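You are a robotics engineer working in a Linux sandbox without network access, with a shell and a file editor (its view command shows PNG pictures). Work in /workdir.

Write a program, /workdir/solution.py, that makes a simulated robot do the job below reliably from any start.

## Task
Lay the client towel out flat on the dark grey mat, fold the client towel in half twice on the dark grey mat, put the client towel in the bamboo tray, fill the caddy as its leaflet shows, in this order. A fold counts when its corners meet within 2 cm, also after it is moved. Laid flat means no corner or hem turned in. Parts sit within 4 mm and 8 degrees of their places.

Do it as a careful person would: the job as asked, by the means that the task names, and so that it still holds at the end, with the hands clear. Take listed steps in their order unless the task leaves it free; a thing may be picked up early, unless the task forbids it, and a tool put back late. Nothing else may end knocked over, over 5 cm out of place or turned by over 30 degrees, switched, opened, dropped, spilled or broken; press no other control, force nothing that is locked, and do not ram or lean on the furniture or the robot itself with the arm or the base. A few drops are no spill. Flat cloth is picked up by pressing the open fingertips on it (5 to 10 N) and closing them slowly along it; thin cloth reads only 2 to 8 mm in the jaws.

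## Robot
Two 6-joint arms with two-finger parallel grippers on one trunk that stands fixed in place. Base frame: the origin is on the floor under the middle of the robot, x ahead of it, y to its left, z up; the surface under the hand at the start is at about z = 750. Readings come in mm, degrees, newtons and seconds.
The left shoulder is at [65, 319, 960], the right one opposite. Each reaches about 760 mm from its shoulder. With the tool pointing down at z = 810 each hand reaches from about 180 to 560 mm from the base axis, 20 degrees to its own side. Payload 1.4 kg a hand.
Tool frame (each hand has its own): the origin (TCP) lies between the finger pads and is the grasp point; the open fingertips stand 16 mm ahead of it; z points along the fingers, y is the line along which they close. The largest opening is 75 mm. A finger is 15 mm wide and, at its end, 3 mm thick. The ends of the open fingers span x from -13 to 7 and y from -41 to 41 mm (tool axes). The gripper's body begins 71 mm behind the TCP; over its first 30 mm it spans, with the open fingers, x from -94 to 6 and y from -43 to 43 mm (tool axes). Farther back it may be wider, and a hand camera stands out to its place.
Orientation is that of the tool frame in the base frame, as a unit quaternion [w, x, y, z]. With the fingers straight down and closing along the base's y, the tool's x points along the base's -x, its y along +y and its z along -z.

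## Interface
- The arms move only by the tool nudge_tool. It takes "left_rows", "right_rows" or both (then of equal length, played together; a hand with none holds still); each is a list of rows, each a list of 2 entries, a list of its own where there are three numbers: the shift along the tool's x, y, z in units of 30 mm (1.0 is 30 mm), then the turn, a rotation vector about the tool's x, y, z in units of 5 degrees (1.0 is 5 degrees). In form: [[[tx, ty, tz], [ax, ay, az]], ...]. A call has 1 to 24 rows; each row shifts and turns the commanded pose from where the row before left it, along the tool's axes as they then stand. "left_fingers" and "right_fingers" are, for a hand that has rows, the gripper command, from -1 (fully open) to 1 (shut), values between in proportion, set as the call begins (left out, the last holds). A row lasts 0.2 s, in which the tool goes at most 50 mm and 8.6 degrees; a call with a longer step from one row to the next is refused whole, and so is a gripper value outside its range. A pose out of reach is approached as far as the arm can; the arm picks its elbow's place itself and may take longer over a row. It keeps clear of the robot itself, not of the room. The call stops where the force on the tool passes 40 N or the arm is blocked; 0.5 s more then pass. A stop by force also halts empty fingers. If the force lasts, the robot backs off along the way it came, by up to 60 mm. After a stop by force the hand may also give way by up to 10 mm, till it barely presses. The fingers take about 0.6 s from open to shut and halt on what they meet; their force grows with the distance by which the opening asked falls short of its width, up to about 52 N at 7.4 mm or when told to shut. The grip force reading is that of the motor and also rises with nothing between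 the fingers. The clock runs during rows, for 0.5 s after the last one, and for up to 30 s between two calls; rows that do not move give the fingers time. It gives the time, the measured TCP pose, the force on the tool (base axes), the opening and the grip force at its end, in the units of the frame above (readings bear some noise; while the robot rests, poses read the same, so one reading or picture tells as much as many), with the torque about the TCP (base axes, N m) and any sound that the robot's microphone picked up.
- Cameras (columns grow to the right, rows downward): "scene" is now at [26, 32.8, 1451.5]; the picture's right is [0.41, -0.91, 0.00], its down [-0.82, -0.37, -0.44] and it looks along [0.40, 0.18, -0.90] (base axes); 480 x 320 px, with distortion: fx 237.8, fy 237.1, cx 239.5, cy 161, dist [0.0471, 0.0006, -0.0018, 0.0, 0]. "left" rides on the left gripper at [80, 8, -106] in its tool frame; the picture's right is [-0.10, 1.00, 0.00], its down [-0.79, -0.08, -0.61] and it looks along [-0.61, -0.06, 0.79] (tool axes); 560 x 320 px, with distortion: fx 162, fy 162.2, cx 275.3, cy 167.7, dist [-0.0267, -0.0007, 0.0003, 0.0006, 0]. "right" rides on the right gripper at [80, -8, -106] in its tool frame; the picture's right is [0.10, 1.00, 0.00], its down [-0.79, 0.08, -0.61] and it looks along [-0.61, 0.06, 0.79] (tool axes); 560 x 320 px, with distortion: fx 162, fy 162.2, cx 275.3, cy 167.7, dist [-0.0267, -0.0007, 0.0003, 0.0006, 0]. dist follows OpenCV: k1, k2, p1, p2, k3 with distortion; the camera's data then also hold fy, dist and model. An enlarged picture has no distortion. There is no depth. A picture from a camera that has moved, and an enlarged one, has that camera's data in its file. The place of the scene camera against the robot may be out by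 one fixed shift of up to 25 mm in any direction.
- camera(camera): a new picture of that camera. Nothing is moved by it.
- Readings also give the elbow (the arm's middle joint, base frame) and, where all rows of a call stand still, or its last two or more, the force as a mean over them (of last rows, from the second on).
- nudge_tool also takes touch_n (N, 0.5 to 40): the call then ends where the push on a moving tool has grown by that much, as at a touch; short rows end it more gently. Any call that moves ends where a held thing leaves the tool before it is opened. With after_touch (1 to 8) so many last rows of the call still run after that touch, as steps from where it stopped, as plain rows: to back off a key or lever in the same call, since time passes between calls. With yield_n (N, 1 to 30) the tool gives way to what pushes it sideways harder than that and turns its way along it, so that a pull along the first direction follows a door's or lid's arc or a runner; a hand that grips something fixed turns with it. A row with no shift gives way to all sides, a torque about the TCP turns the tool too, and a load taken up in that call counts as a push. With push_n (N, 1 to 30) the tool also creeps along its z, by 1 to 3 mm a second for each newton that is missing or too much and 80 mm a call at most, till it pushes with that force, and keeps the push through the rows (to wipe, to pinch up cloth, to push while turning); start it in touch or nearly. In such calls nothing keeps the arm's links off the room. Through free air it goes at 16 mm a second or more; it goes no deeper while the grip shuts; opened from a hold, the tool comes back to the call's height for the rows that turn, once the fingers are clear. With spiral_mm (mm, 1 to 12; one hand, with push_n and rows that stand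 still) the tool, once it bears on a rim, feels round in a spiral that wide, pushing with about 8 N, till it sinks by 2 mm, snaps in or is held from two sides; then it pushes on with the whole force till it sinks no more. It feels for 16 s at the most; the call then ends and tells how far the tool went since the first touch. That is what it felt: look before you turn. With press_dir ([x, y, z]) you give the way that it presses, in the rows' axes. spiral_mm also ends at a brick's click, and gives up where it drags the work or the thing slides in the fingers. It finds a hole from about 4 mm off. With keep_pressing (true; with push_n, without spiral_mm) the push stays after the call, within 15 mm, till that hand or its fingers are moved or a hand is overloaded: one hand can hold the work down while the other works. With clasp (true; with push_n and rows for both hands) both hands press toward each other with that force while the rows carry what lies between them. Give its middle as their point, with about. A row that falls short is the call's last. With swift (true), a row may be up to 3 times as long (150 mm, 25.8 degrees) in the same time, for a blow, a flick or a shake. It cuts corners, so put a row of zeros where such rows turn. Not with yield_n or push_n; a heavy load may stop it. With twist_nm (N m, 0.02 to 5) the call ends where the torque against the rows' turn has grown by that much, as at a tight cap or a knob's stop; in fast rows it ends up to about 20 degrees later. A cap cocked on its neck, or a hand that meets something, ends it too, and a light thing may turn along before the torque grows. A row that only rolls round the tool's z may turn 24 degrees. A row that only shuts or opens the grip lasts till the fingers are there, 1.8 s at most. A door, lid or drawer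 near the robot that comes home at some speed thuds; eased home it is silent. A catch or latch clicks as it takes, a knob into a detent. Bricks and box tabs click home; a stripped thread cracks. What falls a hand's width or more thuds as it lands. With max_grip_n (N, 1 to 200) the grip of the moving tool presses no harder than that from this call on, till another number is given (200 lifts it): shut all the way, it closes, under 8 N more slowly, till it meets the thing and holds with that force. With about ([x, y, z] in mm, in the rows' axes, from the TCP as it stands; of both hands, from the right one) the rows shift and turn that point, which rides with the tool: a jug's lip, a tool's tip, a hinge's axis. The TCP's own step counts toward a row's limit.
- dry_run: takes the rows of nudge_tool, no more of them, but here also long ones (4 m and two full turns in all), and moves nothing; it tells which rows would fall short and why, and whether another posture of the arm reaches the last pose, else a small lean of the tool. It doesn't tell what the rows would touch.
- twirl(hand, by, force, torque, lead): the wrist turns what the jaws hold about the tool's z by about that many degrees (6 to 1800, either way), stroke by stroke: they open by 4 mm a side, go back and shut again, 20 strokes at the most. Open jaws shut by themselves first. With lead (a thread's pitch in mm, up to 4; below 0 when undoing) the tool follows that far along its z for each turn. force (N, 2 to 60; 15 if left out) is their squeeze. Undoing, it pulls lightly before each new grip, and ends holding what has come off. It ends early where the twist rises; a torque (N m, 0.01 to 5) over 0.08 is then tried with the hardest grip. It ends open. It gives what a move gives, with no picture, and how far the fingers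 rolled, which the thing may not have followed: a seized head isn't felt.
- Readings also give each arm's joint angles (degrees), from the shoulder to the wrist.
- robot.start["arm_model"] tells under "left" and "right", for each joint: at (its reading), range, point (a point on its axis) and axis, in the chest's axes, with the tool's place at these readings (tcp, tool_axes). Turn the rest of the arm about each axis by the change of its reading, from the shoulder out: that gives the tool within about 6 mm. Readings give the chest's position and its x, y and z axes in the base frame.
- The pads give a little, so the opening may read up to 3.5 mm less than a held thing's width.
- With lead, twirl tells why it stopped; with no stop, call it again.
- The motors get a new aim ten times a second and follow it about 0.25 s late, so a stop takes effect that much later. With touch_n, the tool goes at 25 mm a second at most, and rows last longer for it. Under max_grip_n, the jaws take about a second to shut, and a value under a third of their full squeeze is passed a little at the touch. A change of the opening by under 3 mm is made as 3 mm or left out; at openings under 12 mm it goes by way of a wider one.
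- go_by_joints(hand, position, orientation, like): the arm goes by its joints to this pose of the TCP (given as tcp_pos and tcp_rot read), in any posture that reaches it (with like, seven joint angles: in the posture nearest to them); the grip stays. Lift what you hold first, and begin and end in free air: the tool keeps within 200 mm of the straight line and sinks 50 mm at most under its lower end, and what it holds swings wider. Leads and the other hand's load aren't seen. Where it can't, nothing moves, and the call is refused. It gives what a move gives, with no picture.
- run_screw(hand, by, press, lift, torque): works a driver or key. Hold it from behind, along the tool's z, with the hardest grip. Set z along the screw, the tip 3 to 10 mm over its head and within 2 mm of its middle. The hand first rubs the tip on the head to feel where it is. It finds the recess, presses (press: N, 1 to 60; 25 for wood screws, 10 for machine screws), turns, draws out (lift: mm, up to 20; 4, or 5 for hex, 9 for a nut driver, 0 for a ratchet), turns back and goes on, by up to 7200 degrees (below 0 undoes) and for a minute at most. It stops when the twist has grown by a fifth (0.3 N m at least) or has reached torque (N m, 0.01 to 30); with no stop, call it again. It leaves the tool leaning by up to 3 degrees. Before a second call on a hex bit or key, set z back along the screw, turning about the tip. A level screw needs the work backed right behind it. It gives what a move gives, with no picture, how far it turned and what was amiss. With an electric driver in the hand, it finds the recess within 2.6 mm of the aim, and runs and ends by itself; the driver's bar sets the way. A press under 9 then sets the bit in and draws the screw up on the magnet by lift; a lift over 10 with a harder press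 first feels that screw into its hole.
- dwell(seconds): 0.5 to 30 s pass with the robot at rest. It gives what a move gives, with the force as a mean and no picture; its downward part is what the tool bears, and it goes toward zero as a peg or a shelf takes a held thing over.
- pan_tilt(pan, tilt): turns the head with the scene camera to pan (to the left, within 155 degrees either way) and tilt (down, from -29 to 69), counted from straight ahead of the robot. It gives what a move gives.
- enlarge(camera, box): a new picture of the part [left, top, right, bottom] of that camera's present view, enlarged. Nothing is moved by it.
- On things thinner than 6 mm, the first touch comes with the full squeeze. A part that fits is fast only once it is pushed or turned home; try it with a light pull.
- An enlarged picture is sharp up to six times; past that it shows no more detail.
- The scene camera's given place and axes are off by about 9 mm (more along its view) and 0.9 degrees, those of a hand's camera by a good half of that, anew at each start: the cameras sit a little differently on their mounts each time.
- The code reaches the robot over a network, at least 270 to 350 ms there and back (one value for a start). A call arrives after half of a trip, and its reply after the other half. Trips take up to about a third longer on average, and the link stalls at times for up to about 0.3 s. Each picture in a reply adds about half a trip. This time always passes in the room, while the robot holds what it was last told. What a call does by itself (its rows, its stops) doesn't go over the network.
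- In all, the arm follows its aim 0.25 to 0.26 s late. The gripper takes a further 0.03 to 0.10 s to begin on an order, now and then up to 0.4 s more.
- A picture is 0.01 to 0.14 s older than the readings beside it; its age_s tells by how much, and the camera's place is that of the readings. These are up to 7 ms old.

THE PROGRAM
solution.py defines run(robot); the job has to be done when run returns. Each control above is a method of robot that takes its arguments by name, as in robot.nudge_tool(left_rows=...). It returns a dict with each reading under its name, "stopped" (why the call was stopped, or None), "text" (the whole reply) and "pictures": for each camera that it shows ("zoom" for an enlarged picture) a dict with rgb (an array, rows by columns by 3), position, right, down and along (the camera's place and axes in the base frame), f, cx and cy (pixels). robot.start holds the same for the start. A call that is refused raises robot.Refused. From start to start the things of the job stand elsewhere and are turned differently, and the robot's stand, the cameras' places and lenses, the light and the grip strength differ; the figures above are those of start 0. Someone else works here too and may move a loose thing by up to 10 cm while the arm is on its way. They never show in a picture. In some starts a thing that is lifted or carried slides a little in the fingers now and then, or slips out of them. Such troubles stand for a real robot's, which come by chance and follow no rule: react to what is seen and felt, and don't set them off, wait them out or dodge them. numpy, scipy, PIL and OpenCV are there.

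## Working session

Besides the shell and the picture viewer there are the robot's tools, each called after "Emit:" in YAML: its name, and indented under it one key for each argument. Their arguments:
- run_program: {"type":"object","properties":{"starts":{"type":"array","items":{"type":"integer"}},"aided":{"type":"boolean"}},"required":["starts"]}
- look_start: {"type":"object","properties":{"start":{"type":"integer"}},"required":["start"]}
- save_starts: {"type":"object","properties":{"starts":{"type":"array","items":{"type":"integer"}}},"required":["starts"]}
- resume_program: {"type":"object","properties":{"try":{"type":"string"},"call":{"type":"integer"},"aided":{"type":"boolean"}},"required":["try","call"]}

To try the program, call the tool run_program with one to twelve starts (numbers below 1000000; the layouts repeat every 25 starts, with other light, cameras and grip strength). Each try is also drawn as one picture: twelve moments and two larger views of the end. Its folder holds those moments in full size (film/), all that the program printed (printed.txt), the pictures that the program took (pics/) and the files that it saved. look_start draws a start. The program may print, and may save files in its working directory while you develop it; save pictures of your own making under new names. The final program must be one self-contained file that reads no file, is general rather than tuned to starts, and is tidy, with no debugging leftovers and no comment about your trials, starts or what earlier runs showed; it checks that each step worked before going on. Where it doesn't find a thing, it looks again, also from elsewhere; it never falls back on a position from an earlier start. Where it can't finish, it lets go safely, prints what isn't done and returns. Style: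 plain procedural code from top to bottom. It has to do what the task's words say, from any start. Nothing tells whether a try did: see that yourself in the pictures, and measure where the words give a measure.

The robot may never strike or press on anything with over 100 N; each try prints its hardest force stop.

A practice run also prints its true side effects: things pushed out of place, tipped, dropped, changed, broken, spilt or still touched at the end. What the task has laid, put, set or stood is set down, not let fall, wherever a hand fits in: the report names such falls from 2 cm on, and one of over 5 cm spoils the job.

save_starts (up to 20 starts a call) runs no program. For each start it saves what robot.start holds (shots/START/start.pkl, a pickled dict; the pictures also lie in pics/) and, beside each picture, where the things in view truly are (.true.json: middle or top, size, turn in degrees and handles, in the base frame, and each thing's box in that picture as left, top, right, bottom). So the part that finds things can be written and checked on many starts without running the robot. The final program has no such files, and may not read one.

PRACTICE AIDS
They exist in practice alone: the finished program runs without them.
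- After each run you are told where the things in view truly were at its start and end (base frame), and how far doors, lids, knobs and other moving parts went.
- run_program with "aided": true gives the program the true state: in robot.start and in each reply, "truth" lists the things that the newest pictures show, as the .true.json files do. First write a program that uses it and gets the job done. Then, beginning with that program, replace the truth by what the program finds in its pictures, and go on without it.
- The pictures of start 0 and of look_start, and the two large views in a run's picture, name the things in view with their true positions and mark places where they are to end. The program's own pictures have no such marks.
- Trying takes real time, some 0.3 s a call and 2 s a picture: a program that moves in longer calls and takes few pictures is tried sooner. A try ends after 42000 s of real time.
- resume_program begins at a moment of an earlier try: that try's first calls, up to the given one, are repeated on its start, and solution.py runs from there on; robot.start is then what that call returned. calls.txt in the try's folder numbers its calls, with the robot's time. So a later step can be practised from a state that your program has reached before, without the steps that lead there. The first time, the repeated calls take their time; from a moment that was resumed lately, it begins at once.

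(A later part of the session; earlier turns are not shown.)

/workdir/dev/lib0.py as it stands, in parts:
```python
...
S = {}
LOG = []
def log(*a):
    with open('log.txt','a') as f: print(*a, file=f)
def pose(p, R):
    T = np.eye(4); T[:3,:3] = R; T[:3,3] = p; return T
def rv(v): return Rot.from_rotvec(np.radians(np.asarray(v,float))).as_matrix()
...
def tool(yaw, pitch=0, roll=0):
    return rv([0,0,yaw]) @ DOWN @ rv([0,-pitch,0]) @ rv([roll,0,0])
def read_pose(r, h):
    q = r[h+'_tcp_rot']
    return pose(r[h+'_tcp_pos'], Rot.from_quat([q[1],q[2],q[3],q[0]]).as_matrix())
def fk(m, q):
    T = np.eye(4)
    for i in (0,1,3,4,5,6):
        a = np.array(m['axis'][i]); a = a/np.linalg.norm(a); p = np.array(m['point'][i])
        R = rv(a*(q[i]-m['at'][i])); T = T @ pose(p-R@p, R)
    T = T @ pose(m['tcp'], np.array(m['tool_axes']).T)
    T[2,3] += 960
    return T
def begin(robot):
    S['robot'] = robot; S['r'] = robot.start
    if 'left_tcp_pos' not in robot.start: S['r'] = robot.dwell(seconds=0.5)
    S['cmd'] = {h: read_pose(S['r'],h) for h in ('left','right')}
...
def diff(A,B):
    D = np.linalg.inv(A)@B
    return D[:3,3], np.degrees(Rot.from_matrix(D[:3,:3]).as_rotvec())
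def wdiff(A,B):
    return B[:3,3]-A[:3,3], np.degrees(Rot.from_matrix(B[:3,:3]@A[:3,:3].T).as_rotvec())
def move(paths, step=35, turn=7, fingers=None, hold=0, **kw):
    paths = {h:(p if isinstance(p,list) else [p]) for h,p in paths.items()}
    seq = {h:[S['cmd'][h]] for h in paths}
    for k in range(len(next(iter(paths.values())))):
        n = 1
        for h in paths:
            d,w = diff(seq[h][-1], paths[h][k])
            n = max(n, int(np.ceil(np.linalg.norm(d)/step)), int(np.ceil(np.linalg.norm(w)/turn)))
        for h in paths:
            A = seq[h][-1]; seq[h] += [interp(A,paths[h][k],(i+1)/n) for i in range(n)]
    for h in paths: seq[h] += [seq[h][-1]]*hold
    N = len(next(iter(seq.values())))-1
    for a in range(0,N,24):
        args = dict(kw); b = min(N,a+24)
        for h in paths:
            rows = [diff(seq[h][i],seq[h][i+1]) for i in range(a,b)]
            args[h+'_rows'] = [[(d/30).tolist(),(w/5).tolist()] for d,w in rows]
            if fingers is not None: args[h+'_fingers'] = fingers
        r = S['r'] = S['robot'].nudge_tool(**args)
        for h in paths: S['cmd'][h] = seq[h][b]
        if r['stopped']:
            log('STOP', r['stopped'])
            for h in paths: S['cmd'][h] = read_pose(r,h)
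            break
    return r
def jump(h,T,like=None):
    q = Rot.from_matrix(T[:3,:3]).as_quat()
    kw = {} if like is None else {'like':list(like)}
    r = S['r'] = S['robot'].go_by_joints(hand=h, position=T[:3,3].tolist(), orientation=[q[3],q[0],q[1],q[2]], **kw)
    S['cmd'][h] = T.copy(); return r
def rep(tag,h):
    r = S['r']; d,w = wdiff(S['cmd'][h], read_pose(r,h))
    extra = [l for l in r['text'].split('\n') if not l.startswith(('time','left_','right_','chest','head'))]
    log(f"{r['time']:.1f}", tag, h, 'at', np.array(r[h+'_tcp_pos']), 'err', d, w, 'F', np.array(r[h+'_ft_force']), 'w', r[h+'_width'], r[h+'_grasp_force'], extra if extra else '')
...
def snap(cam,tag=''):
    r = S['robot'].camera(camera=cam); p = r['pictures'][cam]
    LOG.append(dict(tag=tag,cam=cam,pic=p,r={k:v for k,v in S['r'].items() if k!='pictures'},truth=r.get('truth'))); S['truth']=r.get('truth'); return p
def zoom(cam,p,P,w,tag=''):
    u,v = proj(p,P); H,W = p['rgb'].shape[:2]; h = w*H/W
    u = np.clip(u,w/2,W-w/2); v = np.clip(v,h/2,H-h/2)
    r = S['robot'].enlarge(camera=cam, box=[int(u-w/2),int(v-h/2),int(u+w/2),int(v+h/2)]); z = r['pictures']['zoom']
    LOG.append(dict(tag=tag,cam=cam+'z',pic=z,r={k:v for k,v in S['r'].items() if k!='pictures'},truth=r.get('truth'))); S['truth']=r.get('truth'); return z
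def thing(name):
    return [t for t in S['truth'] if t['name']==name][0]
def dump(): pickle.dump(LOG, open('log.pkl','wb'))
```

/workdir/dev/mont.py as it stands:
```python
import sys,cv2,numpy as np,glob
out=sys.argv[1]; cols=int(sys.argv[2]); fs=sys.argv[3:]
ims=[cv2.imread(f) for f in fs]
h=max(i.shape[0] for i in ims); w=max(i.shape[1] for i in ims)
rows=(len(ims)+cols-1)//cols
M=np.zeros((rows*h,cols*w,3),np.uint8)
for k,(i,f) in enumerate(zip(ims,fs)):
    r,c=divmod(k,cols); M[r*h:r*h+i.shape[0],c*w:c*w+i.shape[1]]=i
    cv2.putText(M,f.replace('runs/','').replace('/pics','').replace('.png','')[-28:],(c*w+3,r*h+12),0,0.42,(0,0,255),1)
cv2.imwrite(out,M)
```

```bash
cd /workdir; sed -i "s/('time','left_','right_','chest','head')/('time','left','right','chest','head','stopped')/; s/log('STOP', r\['stopped'\])/log('STOP', r['stopped'][:110])/" dev/lib0.py
cat > dev/e2.py <<'E'
def run(robot):
    begin(robot); t0=time.time()
    LOG.append(dict(tag='start',cam='none',r={k:v for k,v in robot.start.items() if k!='pictures'}))
    S['truth']=robot.start['truth']; C=np.array(thing('manicure caddy')['centre'])+[0,0,12]
    h='left'
    jump('right',pose([250,-250,1000],tool(0)))
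    P=[(400,560,900,0,0,0),(400,560,900,45,0,0),(400,560,900,90,0,0),(400,560,900,45,0,0),(400,560,900,-45,0,0),
       (420,540,880,35,20,0),(420,540,880,35,-20,0),(420,540,880,35,0,20),(420,540,880,35,0,0),(420,540,880,35,0,-20),(420,540,880,35,0,0),
       (480,600,880,35,0,0),(330,600,900,0,20,0),(300,480,900,35,30,0),(450,420,880,90,30,0),(400,700,900,-60,10,0),(400,560,980,35,0,0)]
    for x,y,z,a,b,c in P:
        move({h:pose([x,y,z],tool(a,b,c))},hold=3); rep('p',h)
        p=snap('left')
        d=(C-p['position'])@p['along']
        zoom('left',p,C,min(400,p['f']*400/d))
    dump()
    log(time.time()-t0)
E
cat dev/lib0.py dev/e2.py > solution.py
```

```text
(no output)
```

Emit:
run_program:
  starts: [22,47,72]
  aided: true

```text
start 22: the program ran to its end; ended at 71 s after 53 calls; force stops 0; side effects: none; picture: runs/006_start22/film.png
truly, at the start (base frame, mm): client towel middle [332.0, 229.0, 778.0], its own corners [[248.0, 168.0, 753.0], [351.0, 255.0, 753.0], [456.0, 310.0, 753.0], [235.0, 191.0, 777.0]], 18% lying open; dark grey mat top [380.0, 250.0, 750.0], turned -90.0 degrees; bamboo tray top [396.0, -75.0, 754.0], turned -96.0 degrees; manicure caddy middle [455.0, 600.0, 770.0], turned -90.0 degrees; base coat bottle middle [228.0, 625.0, 797.0], turned 95.0 degrees; cherry polish bottle middle [345.0, 534.0, 797.0], turned -90.0 degrees; top coat bottle middle [275.0, 648.0, 797.0], turned -91.0 degrees; nail prep bottle middle [354.0, 627.0, 797.0], turned -71.0 degrees; small oil bottle middle [297.0, 516.0, 797.0], turned -45.0 degrees; hand cream tube middle [196.0, 677.0, 800.0], turned -159.0 degrees; nail dusting brush middle [206.0, 462.0, 765.0], turned 0.0 degrees; bamboo tray middle [396.0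, -75.0, 760.0], turned -96.0 degrees; caddy board middle [355.0, 600.0, 754.0], turned -90.0 degrees
truly, at the end (base frame, mm): client towel middle [332.0, 229.0, 778.0], its own corners [[248.0, 168.0, 753.0], [351.0, 255.0, 753.0], [456.0, 310.0, 753.0], [235.0, 191.0, 777.0]], 18% lying open; dark grey mat top [380.0, 250.0, 750.0], turned -90.0 degrees; bamboo tray top [396.0, -75.0, 754.0], turned -96.0 degrees; manicure caddy middle [455.0, 600.0, 770.0], turned -90.0 degrees; base coat bottle middle [228.0, 625.0, 797.0], turned 95.0 degrees; cherry polish bottle middle [345.0, 534.0, 797.0], turned -90.0 degrees; top coat bottle middle [275.0, 648.0, 797.0], turned -91.0 degrees; nail prep bottle middle [354.0, 627.0, 797.0], turned -71.0 degrees; small oil bottle middle [297.0, 516.0, 797.0], turned -45.0 degrees; hand cream tube middle [196.0, 677.0, 800.0], turned -159.0 degrees; nail dusting brush middle [206.0, 462.0, 765.0], turned 0.0 degrees; caddy board middle [355.0, 600.0, 754.0], turned -90.0 degrees; bamboo tray middle [396.0, -75.0, 760.0], turned -96.0 degrees; caddy leaflet middle [719.0, 630.0, 883.0], turned -79.0 degrees

start 47: the program ran to its end; ended at 74 s after 53 calls; force stops 0; side effects: none; picture: runs/006_start47/film.png
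truly, at the start (base frame, mm): client towel middle [333.0, 229.0, 778.0], its own corners [[248.0, 168.0, 753.0], [351.0, 255.0, 753.0], [456.0, 310.0, 753.0], [235.0, 191.0, 777.0]], 18% lying open; bamboo tray top [396.0, -75.0, 754.0], turned -96.0 degrees; manicure caddy middle [455.0, 600.0, 770.0], turned -90.0 degrees; base coat bottle middle [228.0, 625.0, 797.0], turned 95.0 degrees; cherry polish bottle middle [345.0, 534.0, 797.0], turned -90.0 degrees; top coat bottle middle [275.0, 648.0, 797.0], turned -91.0 degrees; nail prep bottle middle [354.0, 627.0, 797.0], turned -71.0 degrees; small oil bottle middle [297.0, 516.0, 797.0], turned -45.0 degrees; hand cream tube middle [196.0, 677.0, 800.0], turned -159.0 degrees; nail dusting brush middle [207.0, 462.0, 765.0], turned 0.0 degrees; bamboo tray middle [396.0, -75.0, 760.0], turned -96.0 degrees; caddy board middle [355.0, 600.0, 754.0], turned -90.0 degrees
truly, at the end (base frame, mm): client towel middle [333.0, 229.0, 778.0], its own corners [[248.0, 168.0, 753.0], [351.0, 255.0, 753.0], [456.0, 310.0, 753.0], [235.0, 191.0, 777.0]], 18% lying open; dark grey mat top [380.0, 250.0, 750.0], turned -90.0 degrees; bamboo tray top [396.0, -75.0, 754.0], turned -96.0 degrees; manicure caddy middle [455.0, 600.0, 770.0], turned -90.0 degrees; base coat bottle middle [228.0, 625.0, 797.0], turned 95.0 degrees; cherry polish bottle middle [345.0, 534.0, 797.0], turned -90.0 degrees; top coat bottle middle [275.0, 648.0, 797.0], turned -91.0 degrees; nail prep bottle middle [354.0, 627.0, 797.0], turned -71.0 degrees; small oil bottle middle [297.0, 516.0, 797.0], turned -45.0 degrees; hand cream tube middle [196.0, 677.0, 800.0], turned -159.0 degrees; nail dusting brush middle [207.0, 462.0, 765.0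], turned 0.0 degrees; caddy board middle [355.0, 600.0, 754.0], turned -90.0 degrees; bamboo tray middle [396.0, -75.0, 760.0], turned -96.0 degrees; caddy leaflet middle [719.0, 630.0, 883.0], turned -79.0 degrees

start 72: the program ran to its end; ended at 67 s after 53 calls; force stops 0; side effects: none; picture: runs/006_start72/film.png
truly, at the start (base frame, mm): client towel middle [332.0, 229.0, 778.0], its own corners [[248.0, 168.0, 753.0], [351.0, 255.0, 753.0], [456.0, 310.0, 753.0], [235.0, 191.0, 777.0]], 18% lying open; dark grey mat top [380.0, 250.0, 750.0], turned -90.0 degrees; bamboo tray top [396.0, -75.0, 754.0], turned -96.0 degrees; manicure caddy middle [455.0, 600.0, 770.0], turned -90.0 degrees; base coat bottle middle [228.0, 625.0, 797.0], turned 95.0 degrees; cherry polish bottle middle [345.0, 534.0, 797.0], turned -90.0 degrees; top coat bottle middle [275.0, 648.0, 797.0], turned -91.0 degrees; nail prep bottle middle [354.0, 627.0, 797.0], turned -71.0 degrees; small oil bottle middle [297.0, 516.0, 797.0], turned -45.0 degrees; hand cream tube middle [196.0, 677.0, 800.0], turned -159.0 degrees; nail dusting brush middle [206.0, 462.0, 765.0], turned 0.0 degrees; bamboo tray middle [396.0, -75.0, 760.0], turned -96.0 degrees; caddy board middle [355.0, 600.0, 754.0], turned -90.0 degrees
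truly, at the end (base frame, mm): client towel middle [332.0, 229.0, 778.0], its own corners [[248.0, 168.0, 753.0], [351.0, 255.0, 753.0], [456.0, 310.0, 753.0], [235.0, 191.0, 777.0]], 18% lying open; dark grey mat top [380.0, 250.0, 750.0], turned -90.0 degrees; bamboo tray top [396.0, -75.0, 754.0], turned -96.0 degrees; manicure caddy middle [455.0, 600.0, 770.0], turned -90.0 degrees; base coat bottle middle [228.0, 625.0, 797.0], turned 95.0 degrees; cherry polish bottle middle [345.0, 534.0, 797.0], turned -90.0 degrees; top coat bottle middle [275.0, 648.0, 797.0], turned -91.0 degrees; nail prep bottle middle [354.0, 627.0, 797.0], turned -71.0 degrees; small oil bottle middle [297.0, 516.0, 797.0], turned -45.0 degrees; hand cream tube middle [196.0, 677.0, 800.0], turned -159.0 degrees; nail dusting brush middle [206.0, 462.0, 765.0], turned 0.0 degrees; caddy board middle [355.0, 600.0, 754.0], turned -90.0 degrees; bamboo tray middle [396.0, -75.0, 760.0], turned -96.0 degrees; caddy leaflet middle [719.0, 630.0, 883.0], turned -79.0 degrees
```

```bash
cd /workdir; tail -5 runs/006_start22/log.txt; cd runs/006_start22/pics; ls | head -20; cd /workdir; python3 dev/mont.py my/a.png 3 $(ls runs/006_start22/pics/0*.png | grep -v 000_ | sed -n '1,2p;5,6p;11,12p;23,24p;29p')
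```

```text
52.7 p left at [296.8 476.7 865. ] err [ -3.2  -3.3 -35. ] [  7.5 -10.9  -0.6] F [ 1.9  2.2 -0.1] w 75.0 0.1 
56.8 p left at [451.2 418.8 868.7] err [  1.2  -1.2 -11.3] [  7.5 -11.7  -0.4] F [-3.4 -0.1 -0.3] w 75.0 0.1 
64.5 p left at [395.  694.6 917.6] err [-5.  -5.4 17.6] [  7.8 -11.7   0.4] F [-3.4 -6.1 -0.8] w 75.0 0.1 
69.8 p left at [381.6 547.2 973.5] err [-18.4 -12.8  -6.5] [  7.5 -11.5  -0.7] F [3.6 3.5 2.1] w 75.0 0.1 
52.63896417617798
000_left.json
000_left.png
000_right.json
000_right.png
000_scene.json
000_scene.png
003_left.json
003_left.png
005_zoom.json
005_zoom.png
007_left.json
007_left.png
008_zoom.json
008_zoom.png
011_left.json
011_left.png
012_zoom.json
012_zoom.png
014_left.json
014_left.png
```

View /workdir/my/a.png

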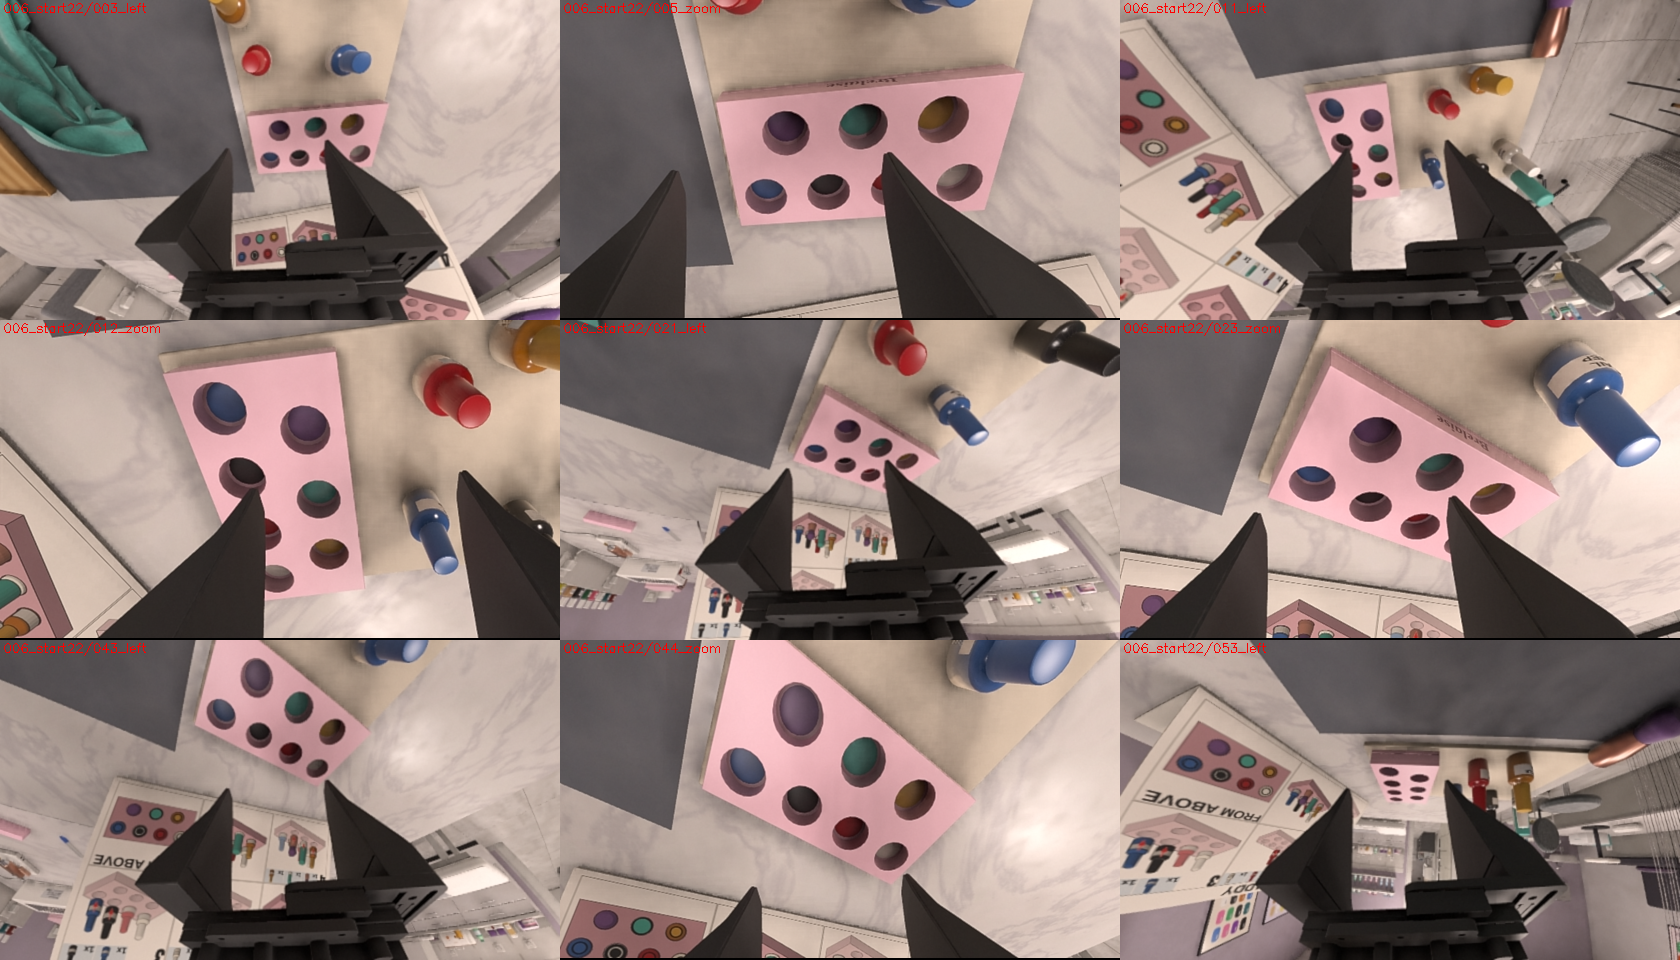

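```bash
cd /workdir; cut -c1-100 runs/006_start22/log.txt; python3 - <<'E'
import pickle,numpy as np,cv2
L=pickle.load(open('runs/006_start22/log.pkl','rb'))
for e in L[1::2]: print(e['r']['left_joint angles'], [l for l in e['r']['text'].split('\n') if not l.startswith(('time','left_','right_','chest','head'))])
E
```

```text
4.8 p left at [401.8 561.8 900.4] err [1.8 1.8 0.4] [-0.  -0.5 -0.7] F [-3.8 -2.1 -0.6] w 75.0 0.1 
8.7 p left at [398.6 559.7 898. ] err [-1.4 -0.3 -2. ] [-0.6  0.1 -0.8] F [6.2 4.3 0.7] w 75.0 0.0 
12.6 p left at [399.3 558.1 897.6] err [-0.7 -1.9 -2.4] [-0.5  0.2 -0.6] F [5.3 4.6 0.6] w 75.0 0.0 
16.5 p left at [399.5 559.7 898.8] err [-0.5 -0.3 -1.2] [-0.4 -0.   0.7] F [4.9 3.4 0.8] w 75.0 0.1 
21.6 p left at [398.6 559.1 898.2] err [-1.4 -0.9 -1.8] [-0.5  0.2  0.6] F [5.5 3.4 0.3] w 75.0 0.1 
26.5 p left at [419.3 538.4 878.3] err [-0.7 -1.6 -1.7] [-0.8  0.5 -0.8] F [ 4.4  3.1 -0.3] w 75.0 0
29.4 p left at [431.6 548.6 876.6] err [11.6  8.6 -3.4] [ 10.3 -14.7   0.2] F [-7.5 -6.4 -2.5] w 75.
32.9 p left at [416.2 538.4 876.6] err [-3.8 -1.6 -3.4] [  7.4 -10.3   0.5] F [5.1 4.6 0.2] w 75.0 0
36.0 p left at [417.  537.3 876.6] err [-3.  -2.7 -3.4] [  7.1 -11.   -0.6] F [-1.6  0.  -0.6] w 75.
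39.1 p left at [420.1 538.8 880.1] err [ 0.1 -1.2  0.1] [  7.7 -12.   -0.7] F [-4.2 -2.  -0.1] w 75.
42.2 p left at [416.5 538.6 876.8] err [-3.5 -1.4 -3.2] [  7.9 -10.6   0.8] F [ 1.2  0.6 -0.1] w 75.
45.3 p left at [478.1 599.6 900.2] err [-1.9 -0.4 20.2] [  8.2 -11.6   0.6] F [-6.2 -3.2 -0.7] w 75.
49.0 p left at [323.  595.6 886.5] err [ -7.   -4.4 -13.5] [  7.5 -10.5   0.6] F [ 0.2 -0.8 -1.4] w 
52.7 p left at [296.8 476.7 865. ] err [ -3.2  -3.3 -35. ] [  7.5 -10.9  -0.6] F [ 1.9  2.2 -0.1] w 
56.8 p left at [451.2 418.8 868.7] err [  1.2  -1.2 -11.3] [  7.5 -11.7  -0.4] F [-3.4 -0.1 -0.3] w 
64.5 p left at [395.  694.6 917.6] err [-5.  -5.4 17.6] [  7.8 -11.7   0.4] F [-3.4 -6.1 -0.8] w 75.
69.8 p left at [381.6 547.2 973.5] err [-18.4 -12.8  -6.5] [  7.5 -11.5  -0.7] F [3.6 3.5 2.1] w 75.
52.63896417617798
[-34.2, 46.6, 0.0, 57.2, 75.8, 89.7, -34.9] ["left joints allow a turn about the tool's z of: [80.0, -160.0]"]
[-38.2, 49.4, 0.0, 53.0, 78.1, 89.7, 6.0] ["left joints allow a turn about the tool's z of: [130.0, -110.0]"]
[-41.8, 44.4, 0.0, 61.8, 74.3, 89.7, 47.5] ["left joints allow a turn about the tool's z of: [170.0, -70.0]"]
[-38.3, 49.2, 0.0, 53.2, 77.8, 89.7, 7.4] ["left joints allow a turn about the tool's z of: [130.0, -110.0]"]
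[-31.8, 39.1, 0.0, 70.6, 70.9, 89.7, -76.2] ["left joints allow a turn about the tool's z of: [40.0, -200.0]"]
[-33.7, 29.7, 0.0, 90.0, 41.0, 89.8, 0.5] ["left joints allow a turn about the tool's z of: [120.0, -120.0]"]
[-34.0, 60.0, 0.0, 38.4, 83.6, 89.9, 1.2] ['left hand out of reach, approached as far as the arm can: row 5 (row 5: joint 4 at its end (1 is at the shoulder); short by 2.0 mm and 7.0 degrees)', "left joints allow a turn about the tool's z of: [120.0, -120.0]"]
[-41.2, 37.4, 0.0, 79.7, 52.3, 69.0, -6.1] ["left joints allow a turn about the tool's z of: [110.0, -130.0]"]
[-33.8, 34.9, 0.0, 81.7, 50.3, 89.7, 0.7] ["left joints allow a turn about the tool's z of: [120.0, -120.0]"]
[-26.3, 37.3, 0.0, 79.0, 52.4, 111.3, 8.4] ["left joints allow a turn about the tool's z of: [130.0, -110.0]"]
[-33.7, 34.9, 0.0, 81.7, 50.3, 90.8, 2.0] ["left joints allow a turn about the tool's z of: [120.0, -120.0]"]
[-35.6, 61.9, 0.0, 28.1, 75.7, 90.0, -0.1] ["left joints allow a turn about the tool's z of: [120.0, -120.0]"]
[-51.6, 14.1, 0.0, 112.8, 27.4, 71.2, -47.9] ["left joints allow a turn about the tool's z of: [70.0, -170.0]"]
[-37.6, -13.6, 0.0, 152.9, -2.4, 87.9, -2.4] ["left joints allow a turn about the tool's z of: [120.0, -120.0]"]
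[-8.4, 20.6, 0.0, 109.8, 31.2, 125.1, 78.5] ["left joints allow a turn about the tool's z of: [200.0, -30.0]"]
[-49.4, 45.3, 0.0, 56.0, 68.4, 76.8, -109.0] ["left joints allow a turn about the tool's z of: [0.0, -50.0]"]
[-37.7, 27.0, 0.0, 71.7, 67.6, 88.8, -3.2] ["left joints allow a turn about the tool's z of: [120.0, -120.0]"]
```

```bash
cd /workdir; cat > dev/cad0.py <<'E'
import sys; sys.path.insert(0,'/workdir/dev')
from lib0 import *
from scipy.ndimage import map_coordinates
def camT(p): 
    R=np.stack([p['right'],p['down'],p['along']],1); U,_,V=np.linalg.svd(R); return pose(p['position'],U@V)
def project(p,T,P):
    d=(P-T[:3,3])@T[:3,:3]
    return np.stack([p['cx']+p['f']*d[:,0]/d[:,2],p['cy']+p.get('fy',p['f'])*d[:,1]/d[:,2]],1)
def holes(g):
    a,b,y1,y2=g[:4]
    return np.array([[-1.5*a,y1],[-.5*a,y1],[.5*a,y1],[1.5*a,y1],[-b,-y2],[0,-y2],[b,-y2]])
def model(g):
    P=[];N=[]
    for c,r in zip(holes(g),g[4:11]):
        t=np.linspace(0,2*np.pi,36,endpoint=False); n=np.c_[np.cos(t),np.sin(t)]
        P.append(c+n*r);N.append(-n)
    for s in (1,-1):
        t=np.linspace(-85,85,30);P.append(np.c_[t,t*0+49*s]);N.append(np.c_[t*0,t*0+s])
        t=np.linspace(-42,42,16);P.append(np.c_[t*0+92*s,t]);N.append(np.c_[t*0+s,t*0])
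    P=np.vstack(P);N=np.vstack(N)
    return np.c_[P,P[:,0]*0],np.c_[N,N[:,0]*0]
def pinkmask(rgb):
    lab=cv2.cvtColor(cv2.GaussianBlur(rgb,(0,0),1),cv2.COLOR_RGB2LAB).astype(float)
    m=(lab[...,1]-128>13)&(lab[...,2]-128<(lab[...,1]-128)*0.7)&(lab[...,0]>150)
    return m
def edges(p,T,P,N,rng,col):
    img=cv2.GaussianBlur(p['rgb'].astype(np.float32),(0,0),0.7)
    u=project(p,T,P); tg=project(p,T,P+np.cross([0,0,1],N)*.1)-u; n=np.c_[tg[:,1],-tg[:,0]]; n/=np.linalg.norm(n,axis=1)[:,None]
    n*=np.sign(((project(p,T,P+N*.1)-u)*n).sum(1))[:,None]
    s=np.arange(-rng-3,rng+3.01,.5); q=u[:,None]+n[:,None]*s[None,:,None]
    v=np.stack([map_coordinates(img[...,c],[q[...,1],q[...,0]],order=1,cval=-999) for c in range(3)],-1)
    g=np.linalg.norm(v[:,7:-5]-v[:,5:-7],axis=2)
    ok=(np.linalg.norm(v[:,:-12]-col,axis=2)<35)&(v.min((1,2))>=0)[:,None]
    k=np.argmax(g*ok,1); i=np.arange(len(k)); kk=np.clip(k,2,g.shape[1]-3)
    a,b,c=g[i,kk-2],g[i,kk],g[i,kk+2]
    off=s[6:-6][kk]+.5*(a-c)/np.minimum(a-2*b+c,-1e-6)
    good=ok[i,kk]&(b>10)&(k==kk)&(b>=a)&(b>=c)
    return good,u+n*off[:,None],n
def upd(T,x): return T@pose(x[:3],rv(x[3:6]))
def fit(p,T,g):
    from scipy.ndimage import distance_transform_edt as edt
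    m=pinkmask(p['rgb']); n,l,st,_=cv2.connectedComponentsWithStats(m.astype(np.uint8)); m=l==1+np.argmax(st[1:,4])
    col=np.median(p['rgb'][m],0); P,N=model(g)
    sd=edt(~m)-edt(m)
    best=None
    ui=project(p,T,P-2*N);uo=project(p,T,P+2*N)
    for dx in range(-60,61,3):
        for dy in range(-60,61,3):
            sc=(map_coordinates(m,(ui+[dx,dy])[:,::-1].T,order=0)&~map_coordinates(m,(uo+[dx,dy])[:,::-1].T,order=0)).sum()
            if best is None or sc>best[0]: best=(sc,dx,dy)
    u0=project(p,T,P)+best[1:]
    T=upd(T,np.r_[0,0,0,least_squares(lambda x:(project(p,upd(T,np.r_[0,0,0,x]),P)-u0).ravel(),np.zeros(3)).x])
    for rng in (15,10,6,3,3):
        good,e,n=edges(p,T,P,N,rng,col)
        s=least_squares(lambda x:((project(p,upd(T,x),P)-e)*n).sum(1)[good],np.zeros(6),loss='cauchy',f_scale=rng/6)
        T=upd(T,s.x)
    return T,good,e,n,np.median(abs(s.fun))
if __name__=='__main__':
    g=np.array([44,48,22,22]+[15.8]*7,float)
    TC=pose([455,600,782],rv([0,0,-90]))
    out={}
    for st in (22,47,72):
        L=pickle.load(open(f'runs/006_start{st}/log.pkl','rb'))
        Z=[e for e in L if e['cam']=='leftz']
        for it in range(3 if st==22 else 1):
            F=[fit(e['pic'],np.linalg.inv(TC)@camT(e['pic']),g) for e in Z]
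            use=[i for i,f in enumerate(F) if f[1].sum()>200]
            def res(x):
                P,N=model(x[:11])
                return np.concatenate([((project(Z[i]['pic'],upd(F[i][0],x[11+6*j:17+6*j]),P)-F[i][2])*F[i][3]).sum(1)[F[i][1]] for j,i in enumerate(use)])
            g=least_squares(res,np.r_[g,np.zeros(6*len(use))],loss='cauchy',f_scale=.5,max_nfev=10).x[:11]
            print(st,np.round(g,2).tolist(),len(use))
        out[st]=[]
        for e,f in zip(Z,F):
            Tc=TC@f[0]; Tr=camT(e['pic']); Tt=read_pose(e['r'],'left'); X=np.linalg.inv(Tt)@Tr
            d,w=wdiff(Tt,Tc@np.linalg.inv(X))
            if st==22: print(np.array(e['r']['left_joint angles']),'tcp err',d,w,f[1].sum(),round(f[4],2))
            if f[1].sum()>150: out[st].append((e['r']['left_joint angles'],Tt,Tr,Tc))
    pickle.dump(out,open('my/cal.pkl','wb'))
E
python3 dev/cad0.py
```

```text
22 [46.08, 50.1, 23.99, 24.18, 14.96, 15.17, 15.14, 14.94, 15.08, 15.2, 15.1] 2
22 [46.08, 50.07, 23.99, 24.04, 15.32, 15.31, 15.34, 15.38, 15.36, 15.37, 15.39] 16
22 [46.08, 50.06, 24.0, 24.04, 15.32, 15.31, 15.34, 15.38, 15.36, 15.37, 15.39] 15
[-34.2  46.6   0.   57.2  75.8  89.7 -34.9] tcp err [ 14.5 -12.  -12.5] [-1.5  2.8  0.2] 295 0.07
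[-38.2  49.4   0.   53.   78.1  89.7   6. ] tcp err [ 12.9  -5.2 -13.6] [-1.9  3.3  0.1] 308 0.06
[-41.8  44.4   0.   61.8  74.3  89.7  47.5] tcp err [  6.   -1.6 -14.2] [-2.5  3.3  0.2] 288 0.06
[-38.3  49.2   0.   53.2  77.8  89.7   7.4] tcp err [ 11.7  -3.  -13.4] [-1.9  3.3  0.6] 313 0.06
[-31.8  39.1   0.   70.6  70.9  89.7 -76.2] tcp err [  4.5  41.9 -17. ] [-6.2  1.  -2.8] 164 0.37
[-33.7  29.7   0.   90.   41.   89.8   0.5] tcp err [ 14.5  -5.  -13.7] [-1.9  3.4  0.7] 262 0.06
[-34.   60.    0.   38.4  83.6  89.9   1.2] tcp err [  8.4  -3.7 -13.8] [-1.2  3.3  0.4] 262 0.07
[-41.2  37.4   0.   79.7  52.3  69.   -6.1] tcp err [ 17.3  -9.5 -12.7] [-2.3  3.5  0.5] 205 0.07
[-33.8  34.9   0.   81.7  50.3  89.7   0.7] tcp err [ 13.3  -4.3 -13.3] [-1.9  3.4  0.7] 280 0.05
[-26.3  37.3   0.   79.   52.4 111.3   8.4] tcp err [ 11.2   1.  -10.7] [-1.2  3.1  0.6] 200 0.06
[-33.7  34.9   0.   81.7  50.3  90.8   2. ] tcp err [ 13.   -3.8 -13.3] [-1.7  3.5  0.8] 262 0.06
[-35.6  61.9   0.   28.1  75.7  90.   -0.1] tcp err [  2.7  -1.9 -15.9] [-1.8  3.9  1.2] 250 0.08
[-51.6  14.1   0.  112.8  27.4  71.2 -47.9] tcp err [ 21.5  44.2 -15.4] [-5.4  2.7 -3.2] 220 0.35
[-37.6 -13.6   0.  152.9  -2.4  87.9  -2.4] tcp err [ 16.7  -2.3 -13.3] [-2.6  2.9  1.2] 228 0.14
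[ -8.4  20.6   0.  109.8  31.2 125.1  78.5] tcp err [ 1.7 12.4 -6. ] [-0.5  3.2  0.7] 327 0.1
[ -49.4   45.3    0.    56.    68.4   76.8 -109. ] tcp err [ 11.3  21.7 -28.1] [-4.6 -0.6 -0.8] 218 0.36
[-37.7  27.    0.   71.7  67.6  88.8  -3.2] tcp err [ 13.6  -3.4 -13.6] [-2.1  3.2  0.7] 339 0.06
47 [46.05, 50.06, 24.01, 23.99, 15.23, 15.11, 15.12, 15.19, 15.23, 15.2, 15.22] 15
72 [46.06, 50.08, 23.97, 24.07, 15.38, 15.33, 15.33, 15.38, 15.4, 15.38, 15.38] 14
```

```bash
cd /workdir; cat > dev/cal1.py <<'E'
import sys; sys.path.insert(0,'/workdir/dev')
from cad0 import *
np.set_printoptions(precision=2)
g=np.array([46,50,24,24]+[15.3]*7,float)
TC=pose([455,600,782],rv([0,0,-90]))
J=[0,1,3,4,5,6]
out={}
for st in (22,47,72):
    L=pickle.load(open(f'runs/006_start{st}/log.pkl','rb')); m=L[0]['r']['arm_model']['left']
    Z=[e for e in L if e['cam']=='leftz']
    X=np.linalg.inv(read_pose(Z[0]['r'],'left'))@camT(Z[0]['pic'])
    def pred(x,e):
        q=np.array(e['r']['left_joint angles']); q2=q.copy(); q2[J]+=x[:6]
        return upd(fk(m,q2)@np.linalg.inv(fk(m,q))@camT(e['pic']),x[6:12])
    x=np.zeros(12)
    for it in range(2):
        F=[fit(e['pic'],np.linalg.inv(TC)@pred(x,e),g) for e in Z]
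        use=[i for i,f in enumerate(F) if f[1].sum()>150 and f[4]<.15]
        def res(x):
            return np.concatenate([np.concatenate(wdiff(pred(x,Z[i]),TC@F[i][0]))*[1,1,1,3,3,3] for i in use]+[x*.05])
        x=least_squares(res,x,loss='soft_l1').x
    print(st,'joint',x[:6],'cam',x[6:], 'fk vs read',[np.round(v,1) for v in wdiff(fk(m,Z[8]['r']['left_joint angles']),read_pose(Z[8]['r'],'left'))])
    for i in use:
        e=Z[i]
        s=least_squares(lambda y:np.concatenate(wdiff(pred(np.r_[x[:6]+y,x[6:]],e),TC@F[i][0])),np.zeros(6)).x
        print(i,np.array(e['r']['left_joint angles'])[J].astype(int),*wdiff(pred(x,e)@np.linalg.inv(X),TC@F[i][0]@np.linalg.inv(X)),s)
    out[st]=(m,[(Z[i]['r'],camT(Z[i]['pic']),TC@F[i][0]) for i in use])
pickle.dump(out,open('my/cal.pkl','wb'))
E
python3 dev/cal1.py
```

```text
22 joint [ 1.25  2.48 -2.97  4.18  0.18 -0.05] cam [-3.84  4.76 16.77  0.13  1.51 -1.14] fk vs read [array([-0. ,  0.1,  0.1]), array([-0.,  0., -0.])]
0 [-34  46  57  75  89 -34] [2.8  1.8  1.82] [-0.09 -0.53 -0.26] [-0.12  0.53 -1.45  0.52 -0.34 -0.39]
1 [-38  49  53  78  89   6] [ 3.8  -0.64  0.94] [-0.22 -0.24 -0.35] [ 0.25  0.93 -1.92  0.93 -0.31 -0.13]
2 [-41  44  61  74  89  47] [ 4.9  -2.68  0.44] [-0.18 -0.18 -0.3 ] [ 0.57  0.63 -1.19  0.54 -0.27  0.26]
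3 [-38  49  53  77  89   7] [2.7  1.15 1.1 ] [-0.17 -0.23  0.08] [-0.02  0.95 -1.99  0.96 -0.28  0.04]
4 [-31  39  70  70  89 -76] [0.54 4.04 0.66] [-0.19 -0.04  0.12] [-0.49  0.76 -1.46  0.77 -0.15 -0.39]
5 [-33  29  90  41  89   0] [-0.14 -1.83 -1.52] [-0.    0.13 -0.02] [ 0.23 -0.05  0.42 -0.26  0.12  0.18]
6 [-34  60  38  83  89   1] [0.53 4.01 1.85] [ 0.14 -0.36 -0.03] [-0.38  0.74 -1.95  0.82 -0.04 -0.42]
7 [-41  37  79  52  69  -6] [ 1.7  -2.44 -1.05] [ 0.16 -0.06 -0.02] [ 0.42 -0.19  0.55 -0.65  0.14  0.41]
8 [-33  34  81  50  89   0] [-0.   -0.33 -0.33] [-0.14 -0.    0.01] [-0.01  0.05 -0.01  0.03 -0.12  0.02]
9 [-26  37  79  52 111   8] [-0.1   0.99  1.46] [-0.19  0.07  0.06] [-0.18  0.14 -0.62  0.57 -0.16 -0.11]
10 [-33  34  81  50  90   2] [-0.12 -0.25 -0.41] [0.03 0.13 0.13] [ 0.06  0.07 -0.02  0.05  0.12  0.17]
11 [-35  61  28  75  90   0] [-7.75  5.92  0.34] [0.18 0.67 0.55] [-0.85 -0.91  1.68 -0.33  0.47 -0.39]
12 [-51  14 112  27  71 -47] [-0.32 -6.18 -5.83] [-0.02  0.32  0.24] [ 0.75 -0.42  1.92 -1.55  0.59  0.88]
13 [-37 -13 152  -2  87  -2] [ -0.94  -4.64 -10.09] [0.26 0.29 0.61] [ 1.35  1.05  2.   -2.99  1.53  1.27]
14 [ -8  20 109  31 125  78] [ 0.    3.99 -0.16] [0.18 0.18 0.18] [-0.51  0.24 -0.25 -0.1   0.11 -0.46]
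15 [ -49   45   56   68   76 -109] [2.74 0.22 0.02] [-0.12  0.14 -0.07] [ 0.23  0.97 -1.76  0.94  0.05  0.17]
16 [-37  27  71  67  88  -3] [-0.25 -0.06 -2.2 ] [-0.11 -0.01  0.13] [-0.06 -0.05  0.58 -0.47 -0.08  0.09]
47 joint [ 1.38  2.59 -3.49  4.44  0.22 -0.35] cam [-1.48  0.79  6.1  -0.27  0.77 -1.07] fk vs read [array([ 0.1,  0.2, -0.1]), array([-0. , -0. , -0.1])]
0 [-34  46  58  75  89 -34] [1.67 1.33 0.98] [-0.07 -0.48 -0.15] [-0.13  0.17 -0.62  0.08 -0.3  -0.29]
1 [-38  48  53  77  89   6] [ 4.27 -0.11  1.2 ] [-0.02 -0.4  -0.31] [ 0.26  0.81 -1.8   0.69 -0.25 -0.06]
2 [-41  44  61  74  89  47] [ 4.55 -1.37 -0.28] [-0.14 -0.07 -0.21] [ 0.46  0.89 -1.49  0.63 -0.17  0.24]
3 [-38  49  53  77  89   7] [2.93 1.54 1.42] [ 0.05 -0.38  0.19] [-0.02  0.73 -1.72  0.66 -0.2   0.16]
4 [-31  39  70  70  89 -75] [-1.5   2.88  0.03] [-0.22  0.05  0.17] [-0.49  0.25 -0.44  0.34 -0.14 -0.34]
5 [-33  29  90  40  89   0] [-0.55 -2.88 -2.01] [ 0.04  0.4  -0.07] [ 0.39 -0.02  0.47 -0.13  0.32  0.24]
6 [-33  60  38  83  90   1] [0.54 4.09 0.98] [ 0.11 -0.33 -0.01] [-0.39  0.92 -2.09  0.84 -0.05 -0.4 ]
7 [-41  37  79  52  69  -6] [ 1.19 -2.62 -1.02] [0.24 0.03 0.  ] [ 0.43 -0.31  0.71 -0.69  0.26  0.44]
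9 [-26  37  78  52 111   8] [-0.51  0.19  0.65] [-0.19  0.16 -0.02] [-0.09  0.09 -0.32  0.42 -0.12 -0.11]
10 [-33  35  81  50  90   1] [-0.51 -0.55 -0.98] [0.08 0.4  0.2 ] [ 0.13  0.18 -0.07  0.19  0.34  0.29]
11 [-35  61  29  75  90   0] [-7.3   6.15  0.53] [0.14 0.58 0.51] [-0.88 -0.65  1.14 -0.1   0.37 -0.45]
15 [ -49   45   56   68   76 -109] [ 0.27 -0.54 -0.63] [0.07 0.25 0.02] [0.15 0.06 0.01 0.01 0.26 0.15]
16 [-37  26  72  67  88  -3] [-0.68 -0.34 -2.96] [-0.09  0.05  0.15] [-0.04 -0.17  0.93 -0.67 -0.02  0.12]
72 joint [ 1.26  2.5  -2.98  4.18  0.28  0.89] cam [-0.96  7.41 -0.93  0.41  0.22 -0.33] fk vs read [array([-0. ,  0.1, -0.1]), array([-0. ,  0. , -0.1])]
0 [-34  46  56  76  90 -34] [2.14 2.39 1.88] [-0.07 -0.52 -0.19] [-0.2   0.5  -1.43  0.53 -0.32 -0.4 ]
1 [-38  49  52  78  90   6] [ 4.16 -0.82  1.12] [-0.16 -0.24 -0.36] [ 0.33  0.96 -2.02  0.97 -0.27 -0.05]
2 [-42  44  61  74  90  47] [ 5.08 -2.3   0.57] [-0.12 -0.06 -0.28] [ 0.61  0.82 -1.56  0.77 -0.15  0.31]
3 [-38  49  52  78  90   7] [3.29 1.76 2.16] [-0.06 -0.39  0.1 ] [-0.04  1.04 -2.45  1.13 -0.29  0.05]
4 [-31  38  71  70  90 -76] [0.5  3.76 0.65] [-0.18  0.02  0.1 ] [-0.44  0.76 -1.45  0.8  -0.12 -0.35]
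5 [-33  29  90  40  89   0] [ 0.01 -2.14 -1.47] [-0.01  0.16 -0.08] [ 0.27 -0.03  0.39 -0.22  0.12  0.17]
6 [-33  60  37  83  89   1] [0.48 3.76 1.55] [ 0.11 -0.52 -0.08] [-0.39  0.42 -1.29  0.37 -0.15 -0.48]
7 [-41  37  79  52  69  -6] [ 1.65 -2.18 -0.88] [ 0.08 -0.05 -0.07] [ 0.37 -0.09  0.35 -0.46  0.07  0.31]
8 [-33  35  81  50  89   0] [-0.28  0.19 -0.38] [-0.08 -0.07  0.09] [-0.08 -0.02  0.13 -0.11 -0.1   0.02]
9 [-26  37  78  52 111   8] [0.04 0.86 1.59] [-0.29  0.1   0.11] [-0.18  0.23 -0.8   0.76 -0.22 -0.05]
10 [-33  35  81  50  90   1] [ 0.32 -0.61 -0.62] [0.02 0.07 0.08] [ 0.11  0.07  0.03 -0.05  0.09  0.17]
11 [-35  61  28  75  90   0] [-7.57  5.99  0.56] [0.05 0.49 0.53] [-0.93 -1.06  1.94 -0.51  0.25 -0.46]
12 [-51  14 112  27  71 -47] [-0.35 -5.95 -5.93] [0.06 0.29 0.39] [ 0.74 -0.44  2.02 -1.75  0.66  0.99]
13 [-37 -13 152  -2  87  -2] [ -0.98  -4.84 -10.09] [0.28 0.3  0.59] [ 1.33  0.99  2.04 -2.98  1.53  1.22]
14 [ -8  20 109  31 125  78] [-0.15  4.36 -0.11] [0.13 0.21 0.14] [-0.6   0.2  -0.23 -0.11  0.03 -0.59]
15 [ -49   45   56   68   76 -109] [ 2.69  0.4  -0.03] [-0.07  0.13 -0.04] [ 0.22  0.9  -1.63  0.82  0.07  0.18]
16 [-37  27  71  67  88  -3] [ 0.03 -0.17 -2.32] [-0.14 -0.02  0.12] [-0.03 -0.    0.53 -0.46 -0.11  0.1 ]
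```

```bash
cd /workdir; cat > dev/cal2.py <<'E'
import sys; sys.path.insert(0,'/workdir/dev')
from cad0 import *
np.set_printoptions(precision=2)
J=[0,1,3,4,5,6]
D=pickle.load(open('my/cal.pkl','rb'))
def chain(m,q):
    T=np.eye(4); o=[]
    for i in J:
        a=np.array(m['axis'][i]); a/=np.linalg.norm(a); p=np.array(m['point'][i])
        o.append((T[:3,:3]@p+T[:3,3],T[:3,:3]@a))
        R=rv(a*(q[i]-m['at'][i])); T=T@pose(p-R@p,R)
    return o,T@pose(m['tcp'],np.array(m['tool_axes']).T)
def grav(m,q):
    o,T=chain(m,q)
    ms=[(1,1.5,(o[1][0]+o[2][0])/2),(2,1.0,(o[2][0]+o[3][0])/2),(3,.47,(o[3][0]+o[4][0])/2),(4,.4,o[5][0]),(5,.7,(T@[-30,0,-100,1])[:3])]
    return np.array([sum(np.cross(c-o[j][0],[0,0,-9.81e-3*w])@o[j][1] for k,w,c in ms if k>=j) for j in range(6)])
for st in (22,72):
  m,Z=D[st]
  X=np.linalg.inv(read_pose(Z[0][0],'left'))@Z[0][1]
  Q=np.array([z[0]['left_joint angles'] for z in Z]); G=np.array([grav(m,q) for q in Q]); dQ=np.diff(np.vstack([m['at'],Q]),axis=0)[:,J]
  for name,on in [('gain',[2]),('grav',[3]),('base',[5]),('gain+grav',[2,3]),('gain+bl',[2,4]),('grav+bl',[3,4]),('gain+grav+bl',[2,3,4]),('base+grav+bl',[3,4,5]),('all',[2,3,4,5])]:
    on=[0,1]+on
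    def full(y):
        x=np.zeros((6,6)); x[on]=y.reshape(-1,6); return x
    def pred(x,i):
        q=Q[i]; q2=q.copy(); q2[J]+=x[0]+x[2]*(q[J]-np.array(m['at'])[J])/100+x[3]*G[i]-x[4]*np.clip(dQ[i]/.5,-1,1)
        return pose([0,0,960],np.eye(3))@pose(x[5,:3],rv(x[5,3:]))@pose([0,0,-960],np.eye(3))@upd(fk(m,q2)@X,x[1])
    def res(y):
        x=full(y)
        return np.concatenate([np.concatenate(wdiff(pred(x,i)@np.linalg.inv(X),Z[i][2]@np.linalg.inv(X)))*[1,1,1,3,3,3] for i in range(len(Z))]+[y*.03])
    s=least_squares(res,np.zeros(6*len(on)))
    r=s.fun[:6*len(Z)].reshape(-1,6)
    print(st,name,np.sqrt((r**2).mean(0)))
    if len(on)>4: print(full(s.x)[on])
E
python3 dev/cal2.py
```

```text
22 gain [2.48 1.92 1.78 0.97 1.05 1.  ]
22 grav [2.29 2.24 1.31 1.47 1.15 0.77]
22 base [2.75 1.11 0.81 0.47 0.76 0.55]
22 gain+grav [2.1  2.03 1.16 0.92 0.73 1.  ]
22 gain+bl [2.25 1.93 1.55 0.99 0.85 1.03]
22 grav+bl [2.18 2.18 1.22 1.5  0.87 0.81]
22 gain+grav+bl [1.91 2.   0.97 1.   0.52 1.05]
[[  2.65   8.48 -15.66   4.46   0.04   2.07]
 [ -0.48   4.2   15.13   0.24   0.44   0.47]
 [ -3.46   9.08   1.74   2.09  -0.04  -0.39]
 [  0.    -0.71   2.33   0.27  -1.63  -0.75]
 [ -0.05   0.    -0.21  -0.2    0.21   0.05]]
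22 base+grav+bl [2.24 1.28 0.56 0.44 0.54 0.55]
[[-2.74 -2.14  0.39  4.66  0.77  0.53]
 [ 0.19  1.35 16.66  0.01  0.36  0.29]
 [-0.    0.17 -0.28  1.69 -1.11 -0.57]
 [ 0.01  0.09 -0.03 -0.09  0.19  0.  ]
 [ 1.38  1.02 -5.82 -0.67 -0.29 -2.8 ]]
22 all [2.   1.39 0.48 0.45 0.44 0.71]
[[-1.47  1.02 -1.25  4.03  0.87  0.78]
 [ 0.04  3.5  13.67  0.07  0.33  0.29]
 [-2.35  2.28 -0.28  0.77  0.46 -0.29]
 [-0.   -0.13  0.01  1.53 -0.34 -1.13]
 [-0.04  0.1  -0.02 -0.06  0.16  0.04]
 [ 0.73 -0.18 -3.09 -0.87 -0.19 -2.56]]
72 gain [2.43 1.86 1.77 0.93 0.89 0.96]
72 grav [2.28 2.16 1.37 1.49 1.13 0.75]
72 base [2.71 1.04 0.73 0.42 0.59 0.47]
72 gain+grav [2.07 1.94 1.23 0.89 0.67 0.95]
72 gain+bl [2.28 1.87 1.54 0.9  0.71 0.94]
72 grav+bl [2.23 2.07 1.29 1.44 0.84 0.77]
72 gain+grav+bl [1.96 1.93 1.04 0.93 0.47 0.96]
[[  1.91   7.04 -14.74   4.77   0.07   1.31]
 [ -0.49   6.82  -1.95   0.46   0.1    0.13]
 [ -3.09   8.97   2.05   2.33  -0.93  -0.27]
 [  0.    -0.7    2.19   0.25  -2.19   1.07]
 [ -0.01  -0.02  -0.24  -0.22   0.16   0.06]]
72 base+grav+bl [2.25 1.22 0.55 0.38 0.54 0.45]
[[-2.59 -1.98  1.07  4.72  0.84 -0.04]
 [ 0.17  4.81 -1.53  0.26  0.   -0.04]
 [ 0.    0.13 -0.44  1.5  -1.37  1.02]
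 [ 0.04  0.07 -0.06 -0.11  0.14  0.02]
 [ 1.28  0.92 -4.47 -0.95  0.03 -2.7 ]]
72 all [2.03 1.35 0.48 0.39 0.44 0.61]
[[-1.73  1.   -1.17  4.29  0.93  0.11]
 [ 0.04  6.22 -3.5   0.3  -0.   -0.03]
 [-2.17  2.58  0.13  1.05 -0.48 -0.2 ]
 [-0.   -0.16 -0.04  1.42 -1.12  0.78]
 [-0.01  0.08 -0.05 -0.08  0.1   0.05]
 [ 0.71 -0.48 -2.4  -0.92 -0.15 -2.4 ]]
```

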